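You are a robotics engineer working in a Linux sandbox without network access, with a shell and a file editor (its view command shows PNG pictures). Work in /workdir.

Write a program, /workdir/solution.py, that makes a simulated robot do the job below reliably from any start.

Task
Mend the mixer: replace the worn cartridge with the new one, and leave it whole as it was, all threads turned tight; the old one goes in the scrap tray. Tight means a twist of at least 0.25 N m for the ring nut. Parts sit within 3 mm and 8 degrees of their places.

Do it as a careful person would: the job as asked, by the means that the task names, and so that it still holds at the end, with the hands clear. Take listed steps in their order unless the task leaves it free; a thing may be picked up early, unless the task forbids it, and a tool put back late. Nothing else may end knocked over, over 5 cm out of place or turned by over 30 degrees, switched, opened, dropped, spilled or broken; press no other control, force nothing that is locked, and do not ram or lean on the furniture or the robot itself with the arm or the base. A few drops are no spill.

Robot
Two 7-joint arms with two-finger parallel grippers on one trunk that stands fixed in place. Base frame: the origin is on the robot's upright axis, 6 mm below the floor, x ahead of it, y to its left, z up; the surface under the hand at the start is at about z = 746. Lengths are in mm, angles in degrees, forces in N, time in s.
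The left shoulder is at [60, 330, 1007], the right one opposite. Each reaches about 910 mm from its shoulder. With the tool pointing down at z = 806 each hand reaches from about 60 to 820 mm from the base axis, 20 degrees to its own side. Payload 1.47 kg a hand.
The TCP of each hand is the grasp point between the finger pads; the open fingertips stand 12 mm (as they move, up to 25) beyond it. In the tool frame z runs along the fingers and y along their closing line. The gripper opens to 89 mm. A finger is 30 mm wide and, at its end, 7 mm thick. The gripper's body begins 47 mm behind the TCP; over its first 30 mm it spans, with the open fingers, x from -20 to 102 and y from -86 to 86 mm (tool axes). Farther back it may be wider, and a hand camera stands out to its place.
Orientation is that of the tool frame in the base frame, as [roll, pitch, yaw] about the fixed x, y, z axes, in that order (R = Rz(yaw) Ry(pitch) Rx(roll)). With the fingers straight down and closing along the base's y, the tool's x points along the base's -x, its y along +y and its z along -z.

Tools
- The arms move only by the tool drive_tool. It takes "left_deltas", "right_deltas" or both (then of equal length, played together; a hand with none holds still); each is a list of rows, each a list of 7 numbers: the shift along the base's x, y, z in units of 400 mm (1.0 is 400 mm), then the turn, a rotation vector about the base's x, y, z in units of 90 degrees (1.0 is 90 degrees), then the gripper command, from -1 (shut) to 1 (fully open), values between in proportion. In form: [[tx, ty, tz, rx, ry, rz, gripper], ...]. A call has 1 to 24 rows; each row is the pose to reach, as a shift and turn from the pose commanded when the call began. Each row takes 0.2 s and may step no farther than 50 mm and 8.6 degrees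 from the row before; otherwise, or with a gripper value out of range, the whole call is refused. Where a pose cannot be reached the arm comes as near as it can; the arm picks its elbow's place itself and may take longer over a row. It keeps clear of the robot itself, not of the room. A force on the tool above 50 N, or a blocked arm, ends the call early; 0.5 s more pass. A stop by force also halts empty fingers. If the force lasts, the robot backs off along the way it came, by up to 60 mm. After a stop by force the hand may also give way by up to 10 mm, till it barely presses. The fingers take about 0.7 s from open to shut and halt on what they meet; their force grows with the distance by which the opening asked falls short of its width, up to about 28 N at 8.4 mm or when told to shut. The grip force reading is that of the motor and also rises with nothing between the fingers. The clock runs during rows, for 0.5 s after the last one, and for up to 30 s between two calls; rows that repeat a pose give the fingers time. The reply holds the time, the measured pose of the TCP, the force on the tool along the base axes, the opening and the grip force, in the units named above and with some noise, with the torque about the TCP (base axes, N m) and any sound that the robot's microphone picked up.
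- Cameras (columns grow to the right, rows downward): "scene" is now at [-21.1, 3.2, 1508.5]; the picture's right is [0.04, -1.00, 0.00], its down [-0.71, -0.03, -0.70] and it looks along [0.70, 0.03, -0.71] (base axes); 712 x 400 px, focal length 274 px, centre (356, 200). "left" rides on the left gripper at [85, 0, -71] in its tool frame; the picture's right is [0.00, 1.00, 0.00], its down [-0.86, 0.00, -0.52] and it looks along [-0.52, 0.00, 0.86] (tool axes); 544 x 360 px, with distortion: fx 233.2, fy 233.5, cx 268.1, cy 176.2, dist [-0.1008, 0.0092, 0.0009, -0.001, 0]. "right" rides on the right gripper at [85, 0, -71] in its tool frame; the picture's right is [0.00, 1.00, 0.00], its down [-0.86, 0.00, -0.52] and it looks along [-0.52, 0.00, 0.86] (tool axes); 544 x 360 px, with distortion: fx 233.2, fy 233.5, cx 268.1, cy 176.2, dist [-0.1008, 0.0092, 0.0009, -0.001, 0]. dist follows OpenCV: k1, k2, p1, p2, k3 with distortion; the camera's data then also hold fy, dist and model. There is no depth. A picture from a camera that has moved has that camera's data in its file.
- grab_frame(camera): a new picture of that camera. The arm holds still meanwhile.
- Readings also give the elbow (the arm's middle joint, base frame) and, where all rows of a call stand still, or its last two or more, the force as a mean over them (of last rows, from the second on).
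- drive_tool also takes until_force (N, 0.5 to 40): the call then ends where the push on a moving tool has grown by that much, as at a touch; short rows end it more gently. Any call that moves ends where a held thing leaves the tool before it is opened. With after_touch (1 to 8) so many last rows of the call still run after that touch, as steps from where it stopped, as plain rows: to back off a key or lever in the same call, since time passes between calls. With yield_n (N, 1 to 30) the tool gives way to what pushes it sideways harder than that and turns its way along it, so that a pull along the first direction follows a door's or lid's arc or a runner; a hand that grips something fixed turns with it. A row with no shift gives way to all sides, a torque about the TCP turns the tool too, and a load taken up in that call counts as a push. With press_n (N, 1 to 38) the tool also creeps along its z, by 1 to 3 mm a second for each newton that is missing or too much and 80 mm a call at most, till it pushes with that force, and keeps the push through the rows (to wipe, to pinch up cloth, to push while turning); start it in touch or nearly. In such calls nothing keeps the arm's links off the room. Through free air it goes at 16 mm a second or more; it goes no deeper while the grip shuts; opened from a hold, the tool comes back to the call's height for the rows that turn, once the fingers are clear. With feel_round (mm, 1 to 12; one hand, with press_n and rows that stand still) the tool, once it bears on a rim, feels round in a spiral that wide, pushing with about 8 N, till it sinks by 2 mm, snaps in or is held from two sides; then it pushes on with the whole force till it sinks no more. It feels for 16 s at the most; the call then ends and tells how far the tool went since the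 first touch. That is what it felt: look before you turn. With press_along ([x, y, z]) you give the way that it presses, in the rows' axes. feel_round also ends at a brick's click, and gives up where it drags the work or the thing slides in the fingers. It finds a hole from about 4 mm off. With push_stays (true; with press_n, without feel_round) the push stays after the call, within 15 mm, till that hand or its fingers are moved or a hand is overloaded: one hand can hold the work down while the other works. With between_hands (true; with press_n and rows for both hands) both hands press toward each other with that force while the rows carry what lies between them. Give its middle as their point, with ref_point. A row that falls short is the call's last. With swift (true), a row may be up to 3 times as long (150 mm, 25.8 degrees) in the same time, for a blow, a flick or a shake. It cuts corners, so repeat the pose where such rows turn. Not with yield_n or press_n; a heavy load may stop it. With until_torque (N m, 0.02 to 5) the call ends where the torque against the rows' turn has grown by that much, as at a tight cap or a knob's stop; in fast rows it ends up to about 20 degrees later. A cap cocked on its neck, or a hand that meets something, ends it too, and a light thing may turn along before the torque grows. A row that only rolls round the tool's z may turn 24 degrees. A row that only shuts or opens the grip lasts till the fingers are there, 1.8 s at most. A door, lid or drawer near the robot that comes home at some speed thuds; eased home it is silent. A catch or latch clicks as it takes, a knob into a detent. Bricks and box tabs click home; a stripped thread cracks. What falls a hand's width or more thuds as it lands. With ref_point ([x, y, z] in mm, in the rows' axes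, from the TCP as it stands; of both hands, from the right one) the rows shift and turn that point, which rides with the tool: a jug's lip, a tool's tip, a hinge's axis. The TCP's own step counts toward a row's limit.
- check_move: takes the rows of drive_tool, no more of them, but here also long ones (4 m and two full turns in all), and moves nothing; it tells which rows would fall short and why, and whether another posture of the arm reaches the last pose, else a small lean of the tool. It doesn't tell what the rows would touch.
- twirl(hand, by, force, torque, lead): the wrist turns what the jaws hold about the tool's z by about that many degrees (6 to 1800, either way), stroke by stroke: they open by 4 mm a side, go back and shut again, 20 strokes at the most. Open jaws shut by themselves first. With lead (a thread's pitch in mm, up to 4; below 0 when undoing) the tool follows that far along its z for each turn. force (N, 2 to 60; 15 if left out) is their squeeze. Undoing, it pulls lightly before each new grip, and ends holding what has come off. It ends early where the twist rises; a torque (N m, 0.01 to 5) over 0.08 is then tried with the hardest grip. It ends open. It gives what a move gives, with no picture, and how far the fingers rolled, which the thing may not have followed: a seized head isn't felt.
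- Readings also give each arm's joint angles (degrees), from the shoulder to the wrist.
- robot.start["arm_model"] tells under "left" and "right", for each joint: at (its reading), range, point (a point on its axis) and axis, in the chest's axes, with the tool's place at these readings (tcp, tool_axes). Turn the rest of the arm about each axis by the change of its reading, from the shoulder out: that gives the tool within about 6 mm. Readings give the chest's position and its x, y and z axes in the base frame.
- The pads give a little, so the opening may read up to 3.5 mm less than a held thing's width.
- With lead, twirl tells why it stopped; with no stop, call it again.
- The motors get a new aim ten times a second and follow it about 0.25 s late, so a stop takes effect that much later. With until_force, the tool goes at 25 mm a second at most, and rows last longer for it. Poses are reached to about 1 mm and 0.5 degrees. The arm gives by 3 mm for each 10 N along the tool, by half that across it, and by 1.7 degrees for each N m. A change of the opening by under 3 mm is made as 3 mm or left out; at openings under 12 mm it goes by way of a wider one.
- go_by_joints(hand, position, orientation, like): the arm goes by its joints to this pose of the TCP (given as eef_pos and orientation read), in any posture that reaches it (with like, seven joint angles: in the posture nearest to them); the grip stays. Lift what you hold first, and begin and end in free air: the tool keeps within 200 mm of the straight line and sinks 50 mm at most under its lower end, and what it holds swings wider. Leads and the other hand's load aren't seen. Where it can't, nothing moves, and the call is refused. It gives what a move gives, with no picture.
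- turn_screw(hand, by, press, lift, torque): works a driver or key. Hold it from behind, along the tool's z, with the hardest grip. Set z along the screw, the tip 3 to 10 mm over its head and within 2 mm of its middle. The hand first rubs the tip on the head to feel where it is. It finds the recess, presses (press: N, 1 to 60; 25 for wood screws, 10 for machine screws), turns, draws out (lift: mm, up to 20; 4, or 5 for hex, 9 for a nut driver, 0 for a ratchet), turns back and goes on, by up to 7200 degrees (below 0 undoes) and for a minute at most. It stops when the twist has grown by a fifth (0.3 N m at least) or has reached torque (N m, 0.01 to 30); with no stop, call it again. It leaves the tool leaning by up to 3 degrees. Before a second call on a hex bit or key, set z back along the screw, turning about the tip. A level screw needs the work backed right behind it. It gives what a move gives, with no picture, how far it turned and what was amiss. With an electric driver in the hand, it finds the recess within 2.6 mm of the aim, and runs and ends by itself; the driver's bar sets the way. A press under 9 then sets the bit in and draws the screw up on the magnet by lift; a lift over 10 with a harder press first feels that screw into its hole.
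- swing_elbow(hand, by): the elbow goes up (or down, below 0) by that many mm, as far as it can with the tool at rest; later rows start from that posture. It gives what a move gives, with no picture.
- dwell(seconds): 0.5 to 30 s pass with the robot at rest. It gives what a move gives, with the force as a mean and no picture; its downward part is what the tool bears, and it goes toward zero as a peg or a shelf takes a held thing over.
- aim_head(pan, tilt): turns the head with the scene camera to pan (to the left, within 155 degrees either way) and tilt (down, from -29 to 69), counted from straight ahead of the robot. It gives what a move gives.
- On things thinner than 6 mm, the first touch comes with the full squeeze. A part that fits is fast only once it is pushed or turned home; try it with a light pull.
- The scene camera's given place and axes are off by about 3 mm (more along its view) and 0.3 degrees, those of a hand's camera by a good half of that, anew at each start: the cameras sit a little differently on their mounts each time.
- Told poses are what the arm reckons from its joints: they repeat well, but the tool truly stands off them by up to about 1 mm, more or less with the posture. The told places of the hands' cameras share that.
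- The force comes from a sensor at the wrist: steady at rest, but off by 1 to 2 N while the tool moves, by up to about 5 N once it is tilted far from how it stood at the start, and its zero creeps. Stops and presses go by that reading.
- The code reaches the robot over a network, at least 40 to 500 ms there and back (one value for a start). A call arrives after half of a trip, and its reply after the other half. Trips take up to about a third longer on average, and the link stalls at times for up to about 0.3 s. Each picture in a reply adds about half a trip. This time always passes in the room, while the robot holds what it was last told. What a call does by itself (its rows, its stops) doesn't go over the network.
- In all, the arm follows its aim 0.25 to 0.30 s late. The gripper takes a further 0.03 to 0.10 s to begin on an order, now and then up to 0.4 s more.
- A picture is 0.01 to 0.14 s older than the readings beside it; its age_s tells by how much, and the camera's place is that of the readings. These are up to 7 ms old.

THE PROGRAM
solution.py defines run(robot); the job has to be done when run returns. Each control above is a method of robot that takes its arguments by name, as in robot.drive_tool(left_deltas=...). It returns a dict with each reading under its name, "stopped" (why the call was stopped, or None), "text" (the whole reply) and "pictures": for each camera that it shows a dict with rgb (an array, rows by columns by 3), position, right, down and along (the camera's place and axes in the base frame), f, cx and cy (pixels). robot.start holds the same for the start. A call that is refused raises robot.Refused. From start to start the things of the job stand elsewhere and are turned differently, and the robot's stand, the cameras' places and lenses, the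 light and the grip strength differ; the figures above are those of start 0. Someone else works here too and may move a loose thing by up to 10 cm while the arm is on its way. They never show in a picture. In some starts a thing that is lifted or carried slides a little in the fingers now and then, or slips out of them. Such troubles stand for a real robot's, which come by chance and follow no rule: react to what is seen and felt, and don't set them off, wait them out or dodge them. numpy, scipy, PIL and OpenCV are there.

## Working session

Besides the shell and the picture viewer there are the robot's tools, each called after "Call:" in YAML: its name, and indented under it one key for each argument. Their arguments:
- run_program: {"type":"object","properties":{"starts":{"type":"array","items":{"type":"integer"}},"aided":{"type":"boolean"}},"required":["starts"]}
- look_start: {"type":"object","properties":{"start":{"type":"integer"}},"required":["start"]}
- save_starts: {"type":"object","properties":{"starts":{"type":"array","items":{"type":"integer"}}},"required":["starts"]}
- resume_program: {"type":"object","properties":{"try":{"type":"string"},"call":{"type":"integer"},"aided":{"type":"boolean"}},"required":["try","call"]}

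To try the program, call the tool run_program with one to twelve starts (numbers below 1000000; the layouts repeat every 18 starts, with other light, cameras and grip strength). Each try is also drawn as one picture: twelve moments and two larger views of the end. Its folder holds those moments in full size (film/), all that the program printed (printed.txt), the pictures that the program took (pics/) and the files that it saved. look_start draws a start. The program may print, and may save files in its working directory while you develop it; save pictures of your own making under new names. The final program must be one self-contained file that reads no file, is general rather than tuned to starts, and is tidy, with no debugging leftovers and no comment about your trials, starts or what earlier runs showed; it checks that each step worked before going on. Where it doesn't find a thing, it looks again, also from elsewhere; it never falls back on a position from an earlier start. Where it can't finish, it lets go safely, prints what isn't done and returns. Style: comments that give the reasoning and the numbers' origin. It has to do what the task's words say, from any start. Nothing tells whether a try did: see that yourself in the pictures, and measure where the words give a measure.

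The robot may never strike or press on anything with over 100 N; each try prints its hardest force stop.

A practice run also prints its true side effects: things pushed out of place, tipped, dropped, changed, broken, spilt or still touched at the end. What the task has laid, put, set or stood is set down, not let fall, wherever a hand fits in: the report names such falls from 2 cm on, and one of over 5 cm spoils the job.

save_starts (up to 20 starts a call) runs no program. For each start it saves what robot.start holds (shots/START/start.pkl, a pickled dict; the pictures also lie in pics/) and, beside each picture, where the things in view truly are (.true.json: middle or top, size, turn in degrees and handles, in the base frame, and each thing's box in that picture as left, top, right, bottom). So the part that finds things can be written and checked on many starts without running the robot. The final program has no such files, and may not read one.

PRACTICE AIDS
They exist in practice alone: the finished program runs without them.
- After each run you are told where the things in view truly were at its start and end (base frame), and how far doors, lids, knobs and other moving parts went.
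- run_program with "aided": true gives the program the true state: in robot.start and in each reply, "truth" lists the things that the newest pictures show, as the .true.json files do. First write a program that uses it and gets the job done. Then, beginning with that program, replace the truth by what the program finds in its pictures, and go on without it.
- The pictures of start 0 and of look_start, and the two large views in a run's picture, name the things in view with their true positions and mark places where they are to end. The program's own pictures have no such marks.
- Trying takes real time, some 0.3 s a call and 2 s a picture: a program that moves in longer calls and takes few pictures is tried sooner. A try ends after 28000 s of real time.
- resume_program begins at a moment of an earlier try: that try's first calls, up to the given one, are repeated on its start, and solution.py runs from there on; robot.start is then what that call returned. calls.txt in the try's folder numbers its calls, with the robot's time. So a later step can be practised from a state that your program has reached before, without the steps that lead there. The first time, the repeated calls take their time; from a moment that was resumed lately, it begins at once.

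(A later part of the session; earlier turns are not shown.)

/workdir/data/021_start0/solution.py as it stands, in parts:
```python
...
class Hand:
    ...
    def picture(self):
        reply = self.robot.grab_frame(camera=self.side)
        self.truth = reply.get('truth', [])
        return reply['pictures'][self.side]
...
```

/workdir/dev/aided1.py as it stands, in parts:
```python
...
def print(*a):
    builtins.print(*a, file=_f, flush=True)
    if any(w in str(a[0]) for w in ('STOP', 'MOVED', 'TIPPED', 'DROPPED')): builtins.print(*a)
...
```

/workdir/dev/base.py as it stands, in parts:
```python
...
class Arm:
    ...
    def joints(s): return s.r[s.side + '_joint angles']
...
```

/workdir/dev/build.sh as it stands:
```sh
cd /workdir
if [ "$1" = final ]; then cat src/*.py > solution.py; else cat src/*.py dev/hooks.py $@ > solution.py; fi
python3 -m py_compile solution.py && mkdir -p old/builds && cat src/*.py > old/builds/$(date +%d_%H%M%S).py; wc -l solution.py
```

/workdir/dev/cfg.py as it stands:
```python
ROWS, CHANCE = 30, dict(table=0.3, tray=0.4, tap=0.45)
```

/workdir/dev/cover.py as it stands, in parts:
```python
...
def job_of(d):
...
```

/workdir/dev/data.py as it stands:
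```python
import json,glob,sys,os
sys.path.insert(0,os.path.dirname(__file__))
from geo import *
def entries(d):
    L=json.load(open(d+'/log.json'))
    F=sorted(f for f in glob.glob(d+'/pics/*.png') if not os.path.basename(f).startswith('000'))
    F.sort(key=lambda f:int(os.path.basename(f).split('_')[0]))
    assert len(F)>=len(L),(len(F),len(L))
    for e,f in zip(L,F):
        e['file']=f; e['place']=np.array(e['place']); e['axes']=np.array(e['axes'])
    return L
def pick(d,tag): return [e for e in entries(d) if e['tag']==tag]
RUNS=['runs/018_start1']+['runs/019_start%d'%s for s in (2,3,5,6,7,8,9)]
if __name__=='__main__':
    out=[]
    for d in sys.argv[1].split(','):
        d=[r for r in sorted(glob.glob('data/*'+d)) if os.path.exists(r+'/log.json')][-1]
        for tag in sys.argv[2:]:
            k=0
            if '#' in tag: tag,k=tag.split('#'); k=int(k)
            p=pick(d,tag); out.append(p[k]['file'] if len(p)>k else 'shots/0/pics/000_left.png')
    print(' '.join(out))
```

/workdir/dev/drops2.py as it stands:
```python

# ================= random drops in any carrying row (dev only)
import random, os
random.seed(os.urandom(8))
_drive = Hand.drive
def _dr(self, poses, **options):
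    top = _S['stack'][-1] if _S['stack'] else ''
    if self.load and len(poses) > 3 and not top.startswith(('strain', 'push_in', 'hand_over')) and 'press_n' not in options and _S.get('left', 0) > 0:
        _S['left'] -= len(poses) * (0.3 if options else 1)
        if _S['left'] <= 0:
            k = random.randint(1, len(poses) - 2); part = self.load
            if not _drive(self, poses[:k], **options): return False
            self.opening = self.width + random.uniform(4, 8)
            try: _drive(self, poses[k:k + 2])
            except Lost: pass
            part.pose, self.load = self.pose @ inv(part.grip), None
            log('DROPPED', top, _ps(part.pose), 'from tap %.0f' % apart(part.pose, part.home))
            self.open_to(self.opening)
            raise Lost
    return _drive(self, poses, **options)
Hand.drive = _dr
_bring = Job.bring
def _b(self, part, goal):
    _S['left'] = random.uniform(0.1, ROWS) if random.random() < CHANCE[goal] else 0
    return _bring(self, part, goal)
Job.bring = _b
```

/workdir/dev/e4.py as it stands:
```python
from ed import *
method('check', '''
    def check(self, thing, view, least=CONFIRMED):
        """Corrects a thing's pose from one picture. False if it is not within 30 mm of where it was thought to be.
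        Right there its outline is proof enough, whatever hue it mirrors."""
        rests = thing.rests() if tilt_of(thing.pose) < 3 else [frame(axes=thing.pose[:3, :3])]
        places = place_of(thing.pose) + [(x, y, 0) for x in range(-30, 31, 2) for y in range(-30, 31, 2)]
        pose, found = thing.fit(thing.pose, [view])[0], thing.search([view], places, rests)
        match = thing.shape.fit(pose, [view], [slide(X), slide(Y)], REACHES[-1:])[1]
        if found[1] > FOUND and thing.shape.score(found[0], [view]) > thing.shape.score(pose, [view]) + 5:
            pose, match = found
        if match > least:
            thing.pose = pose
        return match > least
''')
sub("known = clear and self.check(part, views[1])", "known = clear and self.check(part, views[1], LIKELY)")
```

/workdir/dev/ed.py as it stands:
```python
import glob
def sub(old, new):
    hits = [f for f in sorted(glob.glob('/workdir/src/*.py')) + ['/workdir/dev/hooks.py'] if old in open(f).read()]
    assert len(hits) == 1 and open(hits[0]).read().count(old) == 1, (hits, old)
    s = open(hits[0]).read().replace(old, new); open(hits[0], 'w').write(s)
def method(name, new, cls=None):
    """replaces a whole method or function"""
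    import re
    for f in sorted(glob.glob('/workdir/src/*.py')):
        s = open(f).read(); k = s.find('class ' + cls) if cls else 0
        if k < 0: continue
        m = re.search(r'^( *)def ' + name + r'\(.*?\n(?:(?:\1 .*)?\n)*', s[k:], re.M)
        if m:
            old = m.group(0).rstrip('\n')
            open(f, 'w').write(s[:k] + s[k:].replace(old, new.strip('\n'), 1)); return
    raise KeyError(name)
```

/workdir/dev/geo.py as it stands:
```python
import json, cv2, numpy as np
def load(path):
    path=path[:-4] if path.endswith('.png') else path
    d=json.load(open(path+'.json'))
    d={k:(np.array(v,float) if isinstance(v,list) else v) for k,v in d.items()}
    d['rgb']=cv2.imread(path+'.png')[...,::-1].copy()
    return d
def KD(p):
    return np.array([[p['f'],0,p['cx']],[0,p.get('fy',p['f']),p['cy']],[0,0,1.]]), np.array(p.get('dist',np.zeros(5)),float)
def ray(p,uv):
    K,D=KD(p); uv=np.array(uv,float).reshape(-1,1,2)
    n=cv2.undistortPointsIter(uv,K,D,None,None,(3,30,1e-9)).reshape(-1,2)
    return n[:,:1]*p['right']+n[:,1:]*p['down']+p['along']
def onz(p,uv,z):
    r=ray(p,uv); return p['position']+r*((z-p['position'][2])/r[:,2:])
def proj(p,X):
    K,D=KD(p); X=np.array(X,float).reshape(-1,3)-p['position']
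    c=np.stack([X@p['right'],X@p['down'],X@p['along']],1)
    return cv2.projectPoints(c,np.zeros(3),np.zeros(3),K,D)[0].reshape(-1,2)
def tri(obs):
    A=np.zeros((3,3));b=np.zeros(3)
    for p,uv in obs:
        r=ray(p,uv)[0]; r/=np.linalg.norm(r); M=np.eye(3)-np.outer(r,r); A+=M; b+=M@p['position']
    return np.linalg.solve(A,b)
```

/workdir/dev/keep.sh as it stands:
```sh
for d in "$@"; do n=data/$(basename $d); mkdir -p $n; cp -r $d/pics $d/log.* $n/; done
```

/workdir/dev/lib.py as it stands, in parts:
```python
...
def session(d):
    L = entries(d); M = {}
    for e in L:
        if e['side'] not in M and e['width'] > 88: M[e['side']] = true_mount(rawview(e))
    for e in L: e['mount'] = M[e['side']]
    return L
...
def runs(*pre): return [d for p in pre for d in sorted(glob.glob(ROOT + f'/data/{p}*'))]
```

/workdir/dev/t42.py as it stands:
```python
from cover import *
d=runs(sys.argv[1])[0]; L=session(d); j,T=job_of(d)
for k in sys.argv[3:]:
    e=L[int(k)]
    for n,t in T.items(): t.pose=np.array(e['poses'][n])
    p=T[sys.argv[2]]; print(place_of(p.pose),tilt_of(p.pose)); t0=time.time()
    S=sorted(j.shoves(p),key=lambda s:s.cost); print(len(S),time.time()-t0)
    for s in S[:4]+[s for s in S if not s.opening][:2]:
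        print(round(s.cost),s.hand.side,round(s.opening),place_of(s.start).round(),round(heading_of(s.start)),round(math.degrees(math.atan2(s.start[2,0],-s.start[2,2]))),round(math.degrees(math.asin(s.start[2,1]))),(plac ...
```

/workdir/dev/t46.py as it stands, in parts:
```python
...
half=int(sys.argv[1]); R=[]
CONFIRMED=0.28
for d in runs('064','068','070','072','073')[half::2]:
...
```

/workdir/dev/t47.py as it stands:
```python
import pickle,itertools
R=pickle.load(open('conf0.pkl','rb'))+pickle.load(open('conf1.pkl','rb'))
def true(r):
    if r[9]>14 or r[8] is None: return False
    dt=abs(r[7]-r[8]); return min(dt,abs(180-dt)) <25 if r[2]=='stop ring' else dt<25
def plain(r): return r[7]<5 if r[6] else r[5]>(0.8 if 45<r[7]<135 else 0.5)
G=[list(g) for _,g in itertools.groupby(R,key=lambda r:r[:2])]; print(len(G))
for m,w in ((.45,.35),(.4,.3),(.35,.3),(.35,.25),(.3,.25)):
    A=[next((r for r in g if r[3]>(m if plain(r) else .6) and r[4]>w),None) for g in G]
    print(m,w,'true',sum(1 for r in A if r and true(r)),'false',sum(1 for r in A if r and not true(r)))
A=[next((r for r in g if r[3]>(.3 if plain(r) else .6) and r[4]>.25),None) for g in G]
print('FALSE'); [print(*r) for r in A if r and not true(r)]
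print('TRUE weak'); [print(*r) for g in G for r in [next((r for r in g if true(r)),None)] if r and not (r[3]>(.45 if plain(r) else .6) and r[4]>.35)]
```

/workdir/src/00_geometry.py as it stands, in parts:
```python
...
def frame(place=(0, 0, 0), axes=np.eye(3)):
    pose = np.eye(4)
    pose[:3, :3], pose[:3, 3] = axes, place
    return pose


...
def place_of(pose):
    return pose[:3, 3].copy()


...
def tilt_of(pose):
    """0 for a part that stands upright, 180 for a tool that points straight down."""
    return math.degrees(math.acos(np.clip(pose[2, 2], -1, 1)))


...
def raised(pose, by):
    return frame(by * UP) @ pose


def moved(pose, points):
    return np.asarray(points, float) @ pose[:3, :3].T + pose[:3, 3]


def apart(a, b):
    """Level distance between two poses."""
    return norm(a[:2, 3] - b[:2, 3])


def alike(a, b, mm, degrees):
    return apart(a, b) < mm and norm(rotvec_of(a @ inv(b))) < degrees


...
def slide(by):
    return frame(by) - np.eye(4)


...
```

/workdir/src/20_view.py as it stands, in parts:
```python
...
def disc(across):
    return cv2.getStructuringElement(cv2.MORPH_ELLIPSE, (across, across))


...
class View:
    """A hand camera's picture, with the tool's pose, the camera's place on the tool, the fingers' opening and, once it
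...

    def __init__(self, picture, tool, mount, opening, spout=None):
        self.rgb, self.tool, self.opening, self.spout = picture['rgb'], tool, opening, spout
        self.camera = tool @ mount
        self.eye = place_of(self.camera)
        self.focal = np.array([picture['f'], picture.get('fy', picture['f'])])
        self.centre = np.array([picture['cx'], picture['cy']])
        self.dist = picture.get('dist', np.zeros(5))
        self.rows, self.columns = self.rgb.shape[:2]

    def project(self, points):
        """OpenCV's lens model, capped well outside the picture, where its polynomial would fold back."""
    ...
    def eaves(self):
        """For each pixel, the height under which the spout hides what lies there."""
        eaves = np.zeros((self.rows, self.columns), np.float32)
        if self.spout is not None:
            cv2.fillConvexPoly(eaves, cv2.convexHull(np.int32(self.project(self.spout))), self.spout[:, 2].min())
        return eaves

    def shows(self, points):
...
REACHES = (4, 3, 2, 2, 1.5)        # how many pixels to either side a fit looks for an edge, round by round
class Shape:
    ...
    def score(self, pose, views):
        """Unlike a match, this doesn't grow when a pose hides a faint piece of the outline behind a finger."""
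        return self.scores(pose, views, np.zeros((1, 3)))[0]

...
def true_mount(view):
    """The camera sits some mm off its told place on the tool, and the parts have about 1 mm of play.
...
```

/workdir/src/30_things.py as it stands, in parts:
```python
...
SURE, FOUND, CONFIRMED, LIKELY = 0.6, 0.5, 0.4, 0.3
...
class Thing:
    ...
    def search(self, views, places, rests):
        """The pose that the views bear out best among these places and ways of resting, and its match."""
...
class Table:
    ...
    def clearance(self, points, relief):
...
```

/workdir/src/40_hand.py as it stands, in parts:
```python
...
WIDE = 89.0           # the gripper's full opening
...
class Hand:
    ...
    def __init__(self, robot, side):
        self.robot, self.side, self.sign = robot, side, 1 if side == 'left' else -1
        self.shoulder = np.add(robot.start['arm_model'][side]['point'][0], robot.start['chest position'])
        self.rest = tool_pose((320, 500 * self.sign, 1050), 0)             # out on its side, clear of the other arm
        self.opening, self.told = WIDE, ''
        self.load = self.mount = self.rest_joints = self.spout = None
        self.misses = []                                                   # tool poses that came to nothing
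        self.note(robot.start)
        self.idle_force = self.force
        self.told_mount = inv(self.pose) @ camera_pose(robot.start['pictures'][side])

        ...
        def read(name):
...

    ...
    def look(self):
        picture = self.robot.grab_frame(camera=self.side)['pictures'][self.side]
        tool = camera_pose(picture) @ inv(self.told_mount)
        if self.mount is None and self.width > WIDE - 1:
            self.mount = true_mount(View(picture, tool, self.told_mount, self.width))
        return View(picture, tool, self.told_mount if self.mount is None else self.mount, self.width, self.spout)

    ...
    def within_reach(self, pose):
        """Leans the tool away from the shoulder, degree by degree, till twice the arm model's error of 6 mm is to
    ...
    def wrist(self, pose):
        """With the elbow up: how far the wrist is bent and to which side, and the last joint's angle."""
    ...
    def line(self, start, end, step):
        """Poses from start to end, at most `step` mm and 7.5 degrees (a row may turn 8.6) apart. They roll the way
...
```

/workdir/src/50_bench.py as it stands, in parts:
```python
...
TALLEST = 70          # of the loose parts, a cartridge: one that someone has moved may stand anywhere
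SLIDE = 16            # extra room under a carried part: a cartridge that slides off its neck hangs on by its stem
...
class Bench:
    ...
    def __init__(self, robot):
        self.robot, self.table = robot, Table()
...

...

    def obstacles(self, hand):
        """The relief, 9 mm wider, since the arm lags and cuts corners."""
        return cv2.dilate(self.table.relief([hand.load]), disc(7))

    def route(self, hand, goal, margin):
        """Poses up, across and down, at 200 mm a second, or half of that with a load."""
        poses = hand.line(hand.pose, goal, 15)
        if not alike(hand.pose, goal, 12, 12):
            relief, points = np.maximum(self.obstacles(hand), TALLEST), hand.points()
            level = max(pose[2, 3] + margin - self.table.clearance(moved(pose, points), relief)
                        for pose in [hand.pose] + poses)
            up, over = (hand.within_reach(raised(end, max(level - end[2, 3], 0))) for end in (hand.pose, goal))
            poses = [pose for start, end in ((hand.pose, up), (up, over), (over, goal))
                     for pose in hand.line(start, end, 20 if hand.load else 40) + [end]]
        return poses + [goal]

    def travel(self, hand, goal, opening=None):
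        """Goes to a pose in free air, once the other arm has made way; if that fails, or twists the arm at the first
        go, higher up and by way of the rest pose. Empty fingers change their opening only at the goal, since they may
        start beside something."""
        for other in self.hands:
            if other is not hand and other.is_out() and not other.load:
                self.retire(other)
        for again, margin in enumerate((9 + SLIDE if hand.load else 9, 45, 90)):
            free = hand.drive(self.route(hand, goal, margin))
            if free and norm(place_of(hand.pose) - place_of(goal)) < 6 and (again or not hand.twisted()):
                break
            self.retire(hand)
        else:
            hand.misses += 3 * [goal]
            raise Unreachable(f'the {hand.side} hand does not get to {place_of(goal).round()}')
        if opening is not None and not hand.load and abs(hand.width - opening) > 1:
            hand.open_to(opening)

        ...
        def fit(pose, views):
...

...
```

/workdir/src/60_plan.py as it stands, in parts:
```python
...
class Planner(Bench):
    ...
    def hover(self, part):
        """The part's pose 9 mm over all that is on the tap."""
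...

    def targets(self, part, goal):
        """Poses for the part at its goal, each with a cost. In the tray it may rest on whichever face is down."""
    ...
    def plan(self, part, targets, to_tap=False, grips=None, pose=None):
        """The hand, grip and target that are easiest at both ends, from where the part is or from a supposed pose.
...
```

```bash
cd /workdir; cp -r src old/src_before_low; cd dev; cat > e5.py <<'EOF'
from ed import *
sub('''        eaves = np.zeros((self.rows, self.columns), np.float32)
        if self.spout is not None:
            cv2.fillConvexPoly(eaves, cv2.convexHull(np.int32(self.project(self.spout))), self.spout[:, 2].min())
''', '''        eaves = np.zeros((self.rows, self.columns), np.float32)
        ahead = self.spout[moved(inv(self.camera), self.spout)[:, 2] > 10]
        if len(ahead):
            cv2.fillConvexPoly(eaves, cv2.convexHull(np.int32(self.project(ahead))), ahead[:, 2].min())
''')
sub("def __init__(self, picture, tool, mount, opening, spout=None):", "def __init__(self, picture, tool, mount, opening, spout):")
sub('''        self.opening, self.told = WIDE, ''
        self.load = self.mount = self.rest_joints = self.spout = None
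''', '''        self.opening, self.told, self.spout = WIDE, '', np.zeros((0, 3))
        self.load = self.mount = self.rest_joints = None
''')
sub("true_mount(View(picture, tool, self.told_mount, self.width))", "true_mount(View(picture, tool, self.told_mount, self.width, self.spout))")
method('obstacles', '''
    def obstacles(self, hand):
        """The relief, 9 mm wider, since the arm lags and cuts corners, and higher for a load, which may slide down."""
        return cv2.dilate(self.table.relief([hand.load]), disc(7)) + (SLIDE if hand.load else 0)
''')
method('route', '''
    def route(self, hand, goal, margin):
        """Poses up, across and down, at 200 mm a second. A load goes at half that speed, and is raised only a step
        before it has to be, so that it doesn't bounce far if it falls."""
        way = [hand.pose] + hand.line(hand.pose, goal, 15)
        if alike(hand.pose, goal, 12, 12):
            return way[1:] + [goal]
        relief, points = np.maximum(self.obstacles(hand), TALLEST), hand.points()
        levels = [pose[2, 3] + margin - self.table.clearance(moved(pose, points), relief) for pose in way]
        if hand.load:
            levels = [min(max(levels[:k + 2]), max(levels[max(k - 1, 0):])) for k in range(len(way))]
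        else:
            way, levels = [hand.pose, hand.pose, goal, goal], 4 * [max(levels)]
        corners = [hand.within_reach(raised(pose, max(level - pose[2, 3], 0))) for pose, level in zip(way, levels)]
        return [pose for start, end in itertools.pairwise([hand.pose, *corners, goal, goal])
                for pose in hand.line(start, end, 20 if hand.load else 40)]
''')
sub("enumerate((9 + SLIDE if hand.load else 9, 45, 90))", "enumerate((9, 45, 90))")
EOF
python3 --version; sed -i 's/t if mount is None else mount, e\[.width.\])/t if mount is None else mount, e["width"], np.zeros((0, 3)))/' lib.py; grep -n "View(" lib.py; cat ../runs/073_start383/printed.txt | head -3
```

```text
Python 3.13.15
13:    return View(p, camera_pose(p) @ inv(t), t if mount is None else mount, e["width"], np.zeros((0, 3)))
```

```bash
cd /workdir/dev; cat > t51.py <<'EOF'
exec(open('t47.py').read().split('G=')[0]); import numpy as np
G=[list(g) for _,g in itertools.groupby(R,key=lambda r:r[:2])]; G=[g for g in G if g[0][8] is not None]
def old(r): return r[3]>(.45 if plain(r) else .6) and r[4]>.35
def new(r):
    n=(.45 if plain(r) else .6) if r[6] or 45<r[7]<135 else .6-.3*r[5]
    return r[3]>n and r[4]>min(.35,n)
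for g in G:
    a,b=(next((r for r in g if f(r)),None) for f in (old,new))
    if a!=b: print(a,b,b and true(b))
print('wrong poses that would pass by themselves:')
for g in G:
    if not any(true(r) for r in g):
        for r in g:
            if not r[6] and not 45<r[7]<135: print(*r)
EOF
python3 t51.py
```

```text
None ('339', 15, 'lever', 0.41, 0.38, np.float64(1.0), np.False_, 0, 90, 4) False
None ('348', 77, 'stop ring', 0.5, 0.31, np.float64(1.0), np.False_, 0, 180, 2) True
None ('384', 37, 'dome', 0.43, 0.4, np.float64(1.0), np.False_, 6, 0, 2) True
wrong poses that would pass by themselves:
393 33 dome 0.46 0.21 0.58 False 0 180 2691
393 33 dome 0.42 0.26 0.0 False 180 180 2681
393 43 dome 0.41 0.38 0.0 False 0 180 2680
338 15 dome 0.43 0.33 0.0 False 0 90 374
338 23 dome 0.44 0.4 0.0 False 0 90 376
338 29 dome 0.44 0.38 0.0 False 0 90 375
338 33 dome 0.48 0.45 0.0 False 0 90 377
338 41 dome 0.41 0.19 0.29 False 180 90 397
```

```bash
cd /workdir/dev; python3 - <<'EOF'
s=open('e5.py').read()
s=s.replace('''        corners = [hand.within_reach(raised(pose, max(level - pose[2, 3], 0))) for pose, level in zip(way, levels)]
        return [pose for start, end in itertools.pairwise([hand.pose, *corners, goal, goal])
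''','''        corners = [hand.within_reach(raised(pose, max(level - pose[2, 3], 0))) for pose, level in zip(way, levels)]
        return [pose for start, end in zip([hand.pose, *corners, goal], [*corners, goal, goal])
''').replace("hand.line(hand.pose, goal, 15)","hand.line(hand.pose, goal, 20)")
s+='''
method('check', \'\'\'
    def check(self, thing, view):
        """Corrects a thing's pose from one picture. False if it is not within 30 mm of where it was thought to be.
        Right there its outline is proof enough, whatever hue it mirrors."""
        rests = thing.rests() if tilt_of(thing.pose) < 3 else [frame(axes=thing.pose[:3, :3])]
        places = place_of(thing.pose) + [(x, y, 0) for x in range(-30, 31, 2) for y in range(-30, 31, 2)]
        (pose, match), found = thing.fit(thing.pose, [view]), thing.search([view], places, rests)
        match = max(match, thing.shape.fit(pose, [view], [slide(X), slide(Y)], REACHES[-1:])[1])
        if found[1] > FOUND and thing.shape.score(found[0], [view]) > thing.shape.score(pose, [view]) + 5:
            pose, match = found
        if match > LIKELY:
            thing.pose = pose
        return match > LIKELY
\'\'\')
sub("self.check(part, views[1], LIKELY)", "self.check(part, views[1])")
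sub("self.check(part, views[0], LIKELY)", "self.check(part, views[0])")
sub("""# Matches that make a thing beyond doubt, found anywhere, confirmed where it is expected, and worth a second look.
""", """# Matches that make a thing beyond doubt, found anywhere, worth a closer look, and likely where it is expected.
""")
'''
open('e5.py','w').write(s)
EOF
python3 e5.py; cd ..; sed -i 's/CONFIRMED/SIGHTED/g' src/*.py; grep -n "SIGHTED" src/*.py | cut -c1-160
cd dev; cat > t52.py <<'EOF'
from cover import *
d=runs('073_start386')[0]; L=session(d); j,T=job_of(d); h=j.fitter
for name in ('lever','dome'):
    p=T[name]; m=j.plan(p,j.targets(p,'table')); p.grip=m.grip; h.load=p; h.width=p.width
    a,b=h.within_reach(j.hover(p)@p.grip),raised(m.target@p.grip,25)
    for s,g in ((a,b),(raised(b,-20),h.within_reach(raised(j.hover(p)@p.grip,16)))):
        h.pose=s; h.joints[6]=h.wrist(s).roll
        print(name,[(round(apart(q@inv(p.grip),p.home)),round((q@inv(p.grip))[2,3]-j.table.level)) for q in [s]+j.route(h,g,9)])
    p.pose=m.target; h.load=None
h.pose=b; print([(round(apart(q,p.home)),round(q[2,3]-j.table.level)) for q in j.route(h,a,9)])
EOF
python3 t52.py
```

```text
src/30_things.py:14:SURE, FOUND, SIGHTED, LIKELY = 0.6, 0.5, 0.4, 0.3
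src/30_things.py:243:        if match > SIGHTED:
src/30_things.py:245:        return match > SIGHTED
src/50_bench.py:156:        return sorted((find for find in finds if find[1] > SIGHTED), key=lambda find: -find[1])
src/50_bench.py:171:            if match > ((FOUND + SIGHTED) / 2 if plain else SURE) and worst > (SIGHTED + LIKELY) / 2:
lever [(0, 135), (0, 154), (15, 154), (30, 154), (45, 154), (59, 152), (67, 142), (74, 133), (79, 120), (84, 107), (89, 95), (96, 87), (104, 79), (119, 79), (134, 79), (148, 79), (148, 61), (148, 43), (148, 25), (148, 25)]
lever [(148, 5), (148, 24), (148, 42), (148, 60), (148, 79), (135, 79), (121, 79), (108, 79), (94, 91), (90, 104), (85, 117), (81, 129), (67, 137), (54, 152), (40, 154), (27, 154), (13, 154), (0, 154), (0, 151), (0, 151)]
dome [(0, 135), (0, 154), (15, 154), (31, 154), (46, 154), (62, 152), (69, 141), (77, 130), (82, 116), (87, 102), (92, 88), (108, 79), (123, 79), (138, 79), (154, 79), (169, 79), (169, 61), (169, 43), (169, 25), (169, 25)]
dome [(169, 5), (169, 24), (169, 42), (169, 60), (169, 79), (155, 79), (141, 79), (127, 79), (113, 79), (99, 84), (92, 96), (85, 109), (78, 121), (70, 134), (63, 144), (56, 154), (42, 154), (28, 154), (14, 154), (0, 154), (0, 151), (0, 151)]
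[(169, 87), (169, 124), (169, 161), (169, 161), (135, 161), (101, 161), (68, 161), (34, 161), (0, 161), (0, 161), (0, 160), (0, 160)]
```

```bash
cd /workdir; sh dev/build.sh dev/drops2.py dev/cfg.py; awk 'length>120' src/*.py
```

```text
1876 solution.py
```

Call:
run_program:
  starts: [395,396,397,398,399,400,401,402,403,404,405,406]
  aided: true

```text
start 395: the program ran to its end; ended at 1015 s after 440 calls; force stops 1, the hardest at 50 N; side effects: none; picture: runs/074_start395/film.png
truly, at the start (base frame, mm): new cartridge middle [648.0, -88.0, 786.0], turned 77.0 degrees; dome cover middle [686.0, 119.0, 852.0], turned -88.0 degrees; tap lever middle [655.0, 118.0, 886.0], turned -88.0 degrees; scrap top [788.0, -75.0, 752.0], turned -97.0 degrees
truly, at the end (base frame, mm): dome cover middle [686.0, 119.0, 852.0], turned 115.0 degrees; tap lever middle [655.0, 118.0, 886.0], turned -88.0 degrees; worn cartridge middle [788.0, -76.0, 790.0], turned -34.0 degrees; scrap top [788.0, -75.0, 752.0], turned -97.0 degrees

start 396: the program ran to its end; ended at 1259 s after 574 calls; force stops 0; side effects: none; picture: runs/074_start396/film.png
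truly, at the start (base frame, mm): new cartridge middle [689.0, -25.0, 781.0], turned 138.0 degrees; dome cover middle [703.0, 111.0, 842.0], turned -91.0 degrees; tap lever middle [673.0, 112.0, 874.0], turned -91.0 degrees; scrap top [674.0, -177.0, 749.0], turned -114.0 degrees
truly, at the end (base frame, mm): dome cover middle [703.0, 111.0, 842.0], turned -90.0 degrees; tap lever middle [673.0, 112.0, 874.0], turned -92.0 degrees; worn cartridge middle [674.0, -177.0, 784.0], turned -127.0 degrees; scrap top [674.0, -177.0, 749.0], turned -114.0 degrees

start 397: the program ran to its end; ended at 1523 s after 591 calls; force stops 0; side effects: mx dome on the floor; picture: runs/074_start397/film.png
truly, at the start (base frame, mm): new cartridge middle [722.0, -26.0, 779.0], turned 88.0 degrees; dome cover middle [680.0, 137.0, 844.0], turned -88.0 degrees; tap lever middle [649.0, 136.0, 878.0], turned -88.0 degrees; scrap top [611.0, -83.0, 746.0], turned -5.0 degrees; scrap tray middle [611.0, -83.0, 756.0], turned -5.0 degrees
truly, at the end (base frame, mm): new cartridge middle [679.0, 137.0, 842.0], turned -89.0 degrees; hot stop ring middle [680.0, 137.0, 851.0], turned 93.0 degrees; ring nut middle [680.0, 137.0, 840.0], turned -165.0 degrees; tap lever middle [644.0, 289.0, 757.0], turned -87.0 degrees; worn cartridge middle [610.0, -84.0, 783.0], turned -107.0 degrees; scrap top [611.0, -83.0, 746.0], turned -5.0 degrees
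Stopped: the dome is not to be found. Not done: dome to the tap; lever to the tap.

start 398: the program ran to its end; ended at 996 s after 414 calls; force stops 0; side effects: none; picture: runs/074_start398/film.png
truly, at the start (base frame, mm): new cartridge middle [693.0, 118.0, 770.0], turned -87.0 degrees; dome cover middle [690.0, 208.0, 830.0], turned -92.0 degrees; tap lever middle [661.0, 209.0, 862.0], turned -92.0 degrees; scrap top [568.0, 48.0, 740.0], turned -85.0 degrees; scrap tray middle [568.0, 48.0, 749.0], turned -85.0 degrees
truly, at the end (base frame, mm): dome cover middle [690.0, 208.0, 830.0], turned 39.0 degrees; tap lever middle [661.0, 210.0, 862.0], turned -94.0 degrees; worn cartridge middle [569.0, 51.0, 774.0], turned -114.0 degrees; scrap top [570.0, 48.0, 740.0], turned -86.0 degrees

start 399: the program ran to its end; ended at 930 s after 397 calls; force stops 0; side effects: none; picture: runs/074_start399/film.png
truly, at the start (base frame, mm): new cartridge middle [642.0, -207.0, 768.0], turned -112.0 degrees; dome cover middle [710.0, 128.0, 831.0], turned -88.0 degrees; tap lever middle [680.0, 127.0, 864.0], turned -88.0 degrees; scrap top [805.0, -190.0, 736.0], turned -76.0 degrees
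truly, at the end (base frame, mm): dome cover middle [710.0, 128.0, 831.0], turned -85.0 degrees; tap lever middle [680.0, 127.0, 864.0], turned -88.0 degrees; worn cartridge middle [807.0, -188.0, 772.0], turned -62.0 degrees; scrap top [805.0, -190.0, 736.0], turned -76.0 degrees

start 400: the program ran to its end; ended at 1585 s after 521 calls; force stops 0; side effects: mx dome on the floor; picture: runs/074_start400/film.png
truly, at the start (base frame, mm): new cartridge middle [657.0, -19.0, 770.0], turned -110.0 degrees; dome cover middle [717.0, 88.0, 832.0], turned -92.0 degrees; tap lever middle [688.0, 90.0, 864.0], turned -92.0 degrees; scrap top [584.0, -162.0, 739.0], turned 55.0 degrees
truly, at the end (base frame, mm): new cartridge middle [716.0, 88.0, 830.0], turned -93.0 degrees; hot stop ring middle [717.0, 89.0, 838.0], turned -88.0 degrees; ring nut middle [717.0, 88.0, 828.0], turned -88.0 degrees; dome cover middle [-1026.0, -2073.0, 13.0], turned -88.0 degrees; tap lever middle [675.0, 275.0, 750.0], turned -104.0 degrees; worn cartridge middle [585.0, -160.0, 774.0], turned -109.0 degrees; scrap top [584.0, -162.0, 739.0], turned 55.0 degrees
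Stopped: the dome is not to be found. Not done: dome to the tap; lever to the tap.

start 401: the program ran to its end; ended at 774 s after 313 calls; force stops 0; side effects: none; picture: runs/074_start401/film.png
truly, at the start (base frame, mm): new cartridge middle [551.0, -18.0, 771.0], turned 152.0 degrees; dome cover middle [676.0, 149.0, 834.0], turned -89.0 degrees; tap lever middle [646.0, 149.0, 867.0], turned -89.0 degrees; scrap top [689.0, -28.0, 739.0], turned 24.0 degrees; scrap tray middle [689.0, -28.0, 748.0], turned 24.0 degrees
truly, at the end (base frame, mm): dome cover middle [676.0, 149.0, 834.0], turned -91.0 degrees; tap lever middle [646.0, 149.0, 867.0], turned -89.0 degrees; worn cartridge middle [690.0, -27.0, 775.0], turned -96.0 degrees; scrap top [689.0, -28.0, 739.0], turned 24.0 degrees

start 402: the program ran to its end; ended at 1121 s after 495 calls; force stops 0; side effects: none; picture: runs/074_start402/film.png
truly, at the start (base frame, mm): new cartridge middle [765.0, 81.0, 765.0], turned 43.0 degrees; dome cover middle [690.0, 224.0, 828.0], turned -91.0 degrees; tap lever middle [661.0, 225.0, 860.0], turned -91.0 degrees; scrap top [531.0, 154.0, 734.0], turned 50.0 degrees; scrap tray middle [531.0, 154.0, 743.0], turned 50.0 degrees
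truly, at the end (base frame, mm): dome cover middle [690.0, 224.0, 828.0], turned -91.0 degrees; tap lever middle [661.0, 225.0, 860.0], turned -91.0 degrees; worn cartridge middle [572.0, 167.0, 758.0], turned -94.0 degrees; scrap top [532.0, 154.0, 734.0], turned 50.0 degrees

start 403: the program ran to its end; ended at 3307 s after 1028 calls; force stops 0; side effects: none; picture: runs/074_start403/film.png
truly, at the start (base frame, mm): new cartridge middle [541.0, 259.0, 769.0], turned 147.0 degrees; dome cover middle [669.0, 238.0, 831.0], turned -87.0 degrees; tap lever middle [639.0, 237.0, 864.0], turned -87.0 degrees; scrap top [510.0, 54.0, 737.0], turned -13.0 degrees; scrap tray middle [510.0, 54.0, 747.0], turned -13.0 degrees
truly, at the end (base frame, mm): dome cover middle [669.0, 238.0, 831.0], turned 40.0 degrees; tap lever middle [639.0, 237.0, 864.0], turned -87.0 degrees; worn cartridge middle [511.0, 55.0, 773.0], turned -117.0 degrees; scrap top [510.0, 54.0, 737.0], turned -13.0 degrees

start 404: the program ran to its end; ended at 1262 s after 513 calls; force stops 0; side effects: none; picture: runs/074_start404/film.png
truly, at the start (base frame, mm): new cartridge middle [714.0, -126.0, 770.0], turned 112.0 degrees; dome cover middle [669.0, 180.0, 831.0], turned -87.0 degrees; tap lever middle [641.0, 178.0, 862.0], turned -87.0 degrees; scrap top [685.0, 32.0, 740.0], turned -103.0 degrees
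truly, at the end (base frame, mm): dome cover middle [669.0, 180.0, 831.0], turned 117.0 degrees; tap lever middle [641.0, 178.0, 862.0], turned -87.0 degrees; worn cartridge middle [685.0, 32.0, 774.0], turned -70.0 degrees; scrap top [685.0, 32.0, 740.0], turned -103.0 degrees

start 405: the program ran to its end; ended at 873 s after 360 calls; force stops 0; side effects: none; picture: runs/074_start405/film.png
truly, at the start (base frame, mm): new cartridge middle [527.0, -64.0, 775.0], turned -45.0 degrees; dome cover middle [723.0, 163.0, 840.0], turned -92.0 degrees; tap lever middle [693.0, 164.0, 873.0], turned -92.0 degrees; scrap top [692.0, -88.0, 742.0], turned -79.0 degrees
truly, at the end (base frame, mm): dome cover middle [723.0, 163.0, 840.0], turned -92.0 degrees; tap lever middle [693.0, 164.0, 873.0], turned -92.0 degrees; worn cartridge middle [691.0, -86.0, 779.0], turned -108.0 degrees; scrap top [692.0, -88.0, 742.0], turned -79.0 degrees

start 406: the program ran to its end; ended at 964 s after 460 calls; force stops 0; side effects: none; picture: runs/074_start406/film.png
truly, at the start (base frame, mm): new cartridge middle [722.0, 24.0, 776.0], turned -36.0 degrees; dome cover middle [719.0, 161.0, 840.0], turned -96.0 degrees; tap lever middle [689.0, 164.0, 874.0], turned -96.0 degrees; scrap top [582.0, -149.0, 743.0], turned -124.0 degrees; scrap tray middle [582.0, -149.0, 753.0], turned -124.0 degrees
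truly, at the end (base frame, mm): dome cover middle [719.0, 161.0, 840.0], turned -95.0 degrees; tap lever middle [689.0, 164.0, 874.0], turned -96.0 degrees; worn cartridge middle [583.0, -145.0, 780.0], turned -122.0 degrees; scrap top [582.0, -149.0, 743.0], turned -124.0 degrees
```

```bash
cd /workdir; N=0 python3 dev/brief.py 074 >/dev/null; grep -c "DROPPED " runs/074*/log.txt | tr '\n' ' ' | sed 's/runs.074_start//g; s/.log.txt//g'; echo; for s in 397 400; do echo == $s; grep measure_tap runs/074_start$s/log.txt | cut -c1-90; grep -E "DROPPED |left the tool|find dome|thud" runs/074_start$s/log.txt | tail -4 | cut -c1-150 | tr -s ' '; done; echo == 402; grep "worn" runs/074_start402/log.txt | grep -v -E "advance|sightings" | cut -c1-150 | tr -s ' '; echo == 403;  grep -E "False|RAISED [^L]|blocked|shove_out|DROPPED |find " runs/074_start403/log.txt | grep -v -E "sink False|advance|strain|make_room.*False|plan " | cut -c1-130 | tr -s ' ' | head -60; grep -B3 -A1 "force on the tool" runs/074_start395/log.txt | cut -c1-130
```

```text
395:3 396:4 397:6 398:5 399:3 400:5 401:1 402:4 403:4 404:5 405:3 406:3 
== 397
  90 c 24 p 8   measure_tap 1.0595106944040888 [679.6 136.7 741.5] h-178.4 t0.0 true [680.
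1269 c513 p85 DROPPED slide_on dome [642. 166.4 906. ] h-178.5 t0.2 from tap 48
1270 c514 p85 said: heard: thud
1274 c515 p85 said: heard: thud
1509 c587 p117 find dome RAISED Trouble('the dome is not to be found')
== 400
  97 c 24 p 8   measure_tap 0.9967915944654718 [717.2  88.1 735.3] h177.5 t0.0 true [717.0
1210 c421 p66 said: heard: thud
1210 c421 p66 DROPPED slide_on dome [694.5 106.7 892.3] h177.5 t0.0 from tap 29
1211 c422 p66 said: heard: thud, thud, thud
1569 c517 p106 find dome RAISED Trouble('the dome is not to be found')
== 402
 396 c136 p20 plan worn cartridge left cost 0 side 170 lean 0 -> [532.2 154.3 734.3] h170.5 t0.0 
 408 c143 p20 grasp worn cartridge True dw -0.3 F 27.5 
 424 c156 p20 take_off worn cartridge True 
 428 c158 p21 regard worn cartridge m0.83 d[-0.4 -0.3 -0. ] rot[-0. -0. 0.3] ERR [0.9 1.3 1.5] yaw 0.2 truetilt 0 
 434 c162 p21 set_down worn cartridge RAISED Lost()
 478 c172 p25 confirm worn cartridge False (6s cpu)
 526 c181 p29 confirm worn cartridge True (6s cpu)
 535 c183 p30 find worn cartridge None m0.80 [539. 164.1 749.7] h107.8 t79.3 ERR [ 1.2 1.5 -0.8] yaw -68.2 truetilt 79 (59s cpu)
 535 c183 p30 plan worn cartridge None 
 535 c183 p30 bring worn cartridge None (61s cpu)
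 694 c275 p46 check worn cartridge True m0.77 [539.9 163.2 749.7] h106.6 t79.3 ERR [ 1.9 1.2 -0.9] yaw -69.4 truetilt 79 
1113 c491 p82 check worn cartridge True m0.77 [539.8 163.5 749.7] h106.2 t79.3 ERR [ 1.9 1.2 -0.9] yaw -69.8 truetilt 79 
== 403
 160 c 33 p12 find new cartridge None m0.75 [540.4 258.3 733. ] h56.4 t0.0 ERR [ 0.1 0.5 -0.8] yaw -0.6 truetilt 0 (15s cpu)
 262 c 84 p16 DROPPED set_down stop ring [645.9 283.4 892.8] h-177.3 t0.0 from tap 50
 293 c 97 p21 find stop ring None m0.72 [595.5 279.9 734. ] h-177.3 t0.0 
 432 c121 p21 DROPPED set_down ring nut [575.5 432.8 813. ] h-148.0 t0.3 from tap 215
 476 c137 p27 find ring nut None m0.60 [579.9 392. 738.3] h-147.6 t9.5 (8s cpu)
 666 c242 p39 DROPPED slide_on ring nut [602.2 353.4 821.7] h-155.3 t7.4 from tap 133
 703 c255 p44 find ring nut None m0.60 [596.2 367.8 738.3] h-155.3 t11.9 (8s cpu)
 720 c258 p45 check lever False m0.60 [660.2 392.8 734. ] h-165.7 t0.0 ERR [-2.4 -0.2 4.2] yaw -1.7 truetilt 20 
 775 c268 p49 confirm lever False (7s cpu)
 836 c277 p53 confirm lever False (6s cpu)
 862 c283 p56 find lever None m0.91 [662.5 393.1 737.7] h-168.3 t8.4 (100s cpu)
 862 c283 p56 pick_up lever False (101s cpu)
1110 c356 p68 find stop ring None m0.89 [595.6 279.6 732.4] h-177.3 t0.0 
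1110 c356 p68 shove_out stop ring True (14s cpu)
1170 c372 p72 find stop ring None m0.88 [595.4 279.6 732.1] h-177.3 t0.0 
1170 c372 p72 shove_out stop ring True (14s cpu)
1230 c388 p76 find stop ring None m0.89 [595.4 279.5 732.3] h-177.3 t0.0 
1230 c388 p76 shove_out stop ring True (15s cpu)
1287 c403 p80 find stop ring None m0.83 [595.5 279.7 731.8] h-177.3 t0.0 
1287 c403 p80 shove_out stop ring True (15s cpu)
1348 c419 p84 find stop ring None m0.84 [595.1 279.7 732. ] h-177.3 t0.0 
1348 c419 p84 shove_out stop ring True (16s cpu)
1412 c435 p88 find stop ring None m0.86 [595.5 279.5 732.3] h-177.3 t0.0 
1412 c435 p88 shove_out stop ring True (17s cpu)
1479 c451 p92 find stop ring None m0.84 [595.2 279.7 731.9] h-177.3 t0.0 
1479 c451 p92 shove_out stop ring True (18s cpu)
1539 c466 p96 find stop ring None m0.83 [595.2 279.7 731.4] h-177.3 t0.0 
1539 c466 p96 shove_out stop ring True (18s cpu)
1606 c482 p100 find stop ring None m0.85 [595.3 279.7 732.2] h-177.3 t0.0 
1606 c482 p100 shove_out stop ring True (18s cpu)
1672 c500 p104 find stop ring None m0.80 [595.4 282.2 731.7] h-177.3 t0.0 ERR [ 0.4 0.2 -1.4] yaw 136.7 truetilt 180 
1672 c500 p104 shove_out stop ring True (18s cpu)
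1734 c516 p108 find stop ring None m0.80 [595.5 282.2 731.6] h-177.3 t0.0 ERR [ 0.5 0.2 -1.4] yaw 136.7 truetilt 180 
1734 c516 p108 shove_out stop ring True (18s cpu)
1796 c531 p112 find stop ring None m0.86 [595.6 282.3 731.9] h-177.3 t0.0 ERR [ 0.6 0.3 -1.1] yaw 136.7 truetilt 180 
1796 c531 p112 shove_out stop ring True (19s cpu)
1859 c547 p116 find stop ring None m0.85 [595.7 282.3 732.2] h-177.3 t0.0 ERR [ 0.7 0.3 -0.8] yaw 136.7 truetilt 180 
1859 c547 p116 shove_out stop ring True (19s cpu)
1926 c565 p120 find stop ring None m0.79 [594.2 281.7 732.3] h-177.3 t0.0 ERR [ 0.2 0.7 -0.8] yaw 146.7 truetilt 180 
1926 c565 p120 shove_out stop ring True (19s cpu)
1992 c581 p124 find stop ring None m0.83 [594.2 281.8 732.3] h-177.3 t0.0 ERR [ 0.2 0.8 -0.7] yaw 146.7 truetilt 180 
1992 c581 p124 shove_out stop ring True (19s cpu)
2056 c597 p128 find stop ring None m0.88 [594.2 281.6 732. ] h-177.3 t0.0 ERR [ 0.2 0.6 -1. ] yaw 146.7 truetilt 180 
2056 c597 p128 shove_out stop ring True (19s cpu)
2119 c612 p132 find stop ring None m0.87 [594.2 281.7 732.3] h-177.3 t0.0 ERR [ 0.2 0.7 -0.7] yaw 146.7 truetilt 180 
2119 c612 p132 shove_out stop ring True (19s cpu)
2180 c627 p136 find stop ring None m0.83 [594.2 281.7 732.1] h-177.3 t0.0 ERR [ 0.2 0.7 -1. ] yaw 146.7 truetilt 180 
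2180 c627 p136 shove_out stop ring True (19s cpu)
2247 c643 p140 find stop ring None m0.89 [594.2 281.7 732.2] h-177.3 t0.0 ERR [ 0.2 0.7 -0.8] yaw 146.7 truetilt 180 
2247 c643 p140 shove_out stop ring True (20s cpu)
2316 c659 p144 find stop ring None m0.85 [594.3 281.9 732.3] h-177.3 t0.0 ERR [ 0.3 0.9 -0.8] yaw 146.7 truetilt 180 
2316 c659 p144 shove_out stop ring True (21s cpu)
2388 c678 p148 find stop ring None m0.85 [597.5 285.2 731.9] h-177.3 t0.0 
2388 c678 p148 shove_out stop ring True (22s cpu)
2459 c694 p152 find stop ring None m0.90 [597.6 285.1 732.5] h-177.3 t0.0 
2459 c694 p152 shove_out stop ring True (23s cpu)
2524 c709 p156 find stop ring None m0.90 [597.5 284.9 732.2] h-177.3 t0.0 
2524 c709 p156 shove_out stop ring True (23s cpu)
2593 c725 p160 find stop ring None m0.86 [597.7 285.2 732.1] h-177.3 t0.0 
2593 c725 p160 shove_out stop ring True (23s cpu)
 986 c418 p62     sink True gap 1.4 
 986 c418 p62    slide_on lever True 
 992 c423 p62      sink True 
1000 c430 p62         said: heard: snap | stopped in row 2 (left hand): the force on the tool passed its limit at 50 N (the readin
1000 c430 p62      strain -1 True n8 gone 1.0 peak 20.7 side 5.6 
```

```bash
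cd /workdir/dev; python3 t40.py 074_start403 68 "stop ring" | head -8; python3 t42.py 074_start403 "stop ring" 68; grep -v "plan.*None" ../runs/074_start403/log.txt | awk '$1>=2590' | grep -E "ring" | cut -c1-130 | tr -s ' ' | grep -v -E "sightings|confirm|make_room|rearr" | head -12
```

```text
[595.48 279.92 734.04] 0.0
Counter({'ground': 900})
('left', 0, 62, 0, -117, array([ 101.,  -42., -143.]), 40, -6)
('left', 0, 62, 0, -107, array([  91.,  -48., -143.]), 75, -6)
('left', 0, 40, 0, -97, array([  62.,  -44., -136.]), 153, -6)
('left', 0, 20, 0, -97, array([  46.,  -28., -120.]), 174, -6)
('left', 0, 28, 0, -97, array([  52.,  -36., -127.]), 168, -6)
('left', 0, 40, 0, -87, array([  55.,  -51., -133.]), 182, -6)
[595.48 279.92 734.04] 0.0
275 12.691263914108276
-72 left 42 [595. 291. 766.] 90 -28 0 [-43.  25.   0.]
-66 left 42 [595. 291. 766.] -90 28 0 [-43.  25.   0.]
-56 left 42 [595. 285. 764.] 90 -12 0 [-43.  25.   0.]
-50 left 42 [595. 291. 766.] -90 28 0 [-50.   0.   0.]
-18 left 0 [635. 279. 766.] 135 -13 -19 [-48.  13.   0.]
-18 left 0 [622. 288. 766.] 75 -13 19 [-48.  13.   0.]
2593 c725 p160 find stop ring None m0.86 [597.7 285.2 732.1] h-177.3 t0.0 
2593 c725 p160 shove_out stop ring True (23s cpu)
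2593 c725 p160 advance stop ring False (161s cpu)
2593 c725 p160 plan stop ring left cost 18 side 140 lean 0 -> [520. -78. 734.] h-177.3 t0.0 
2593 c725 p160 plan stop ring left cost 20 side 110 lean 0 -> [520. -78. 734.] h-177.3 t0.0 
2593 c725 p160 plan stop ring left cost 22 side 80 lean 0 -> [520. -78. 734.] h-177.3 t0.0 
2593 c725 p160 plan stop ring left cost 25 side 50 lean 0 -> [520. -78. 734.] h-177.3 t0.0 
2593 c725 p160 plan stop ring left cost 27 side 30 lean 0 -> [520. -78. 734.] h-177.3 t0.0 
2593 c725 p160 plan stop ring left cost 30 side -10 lean 0 -> [520. -78. 734.] h-177.3 t0.0 
2593 c725 p160 plan stop ring left cost 32 side -20 lean 0 -> [520. -78. 734.] h-177.3 t0.0 
2593 c725 p160 plan stop ring left cost 30 side -160 lean 0 -> [520. -78. 734.] h-177.3 t0.0 
2593 c725 p160 plan stop ring left cost 27 side -120 lean 0 -> [520. -78. 734.] h-177.3 t0.0 
```

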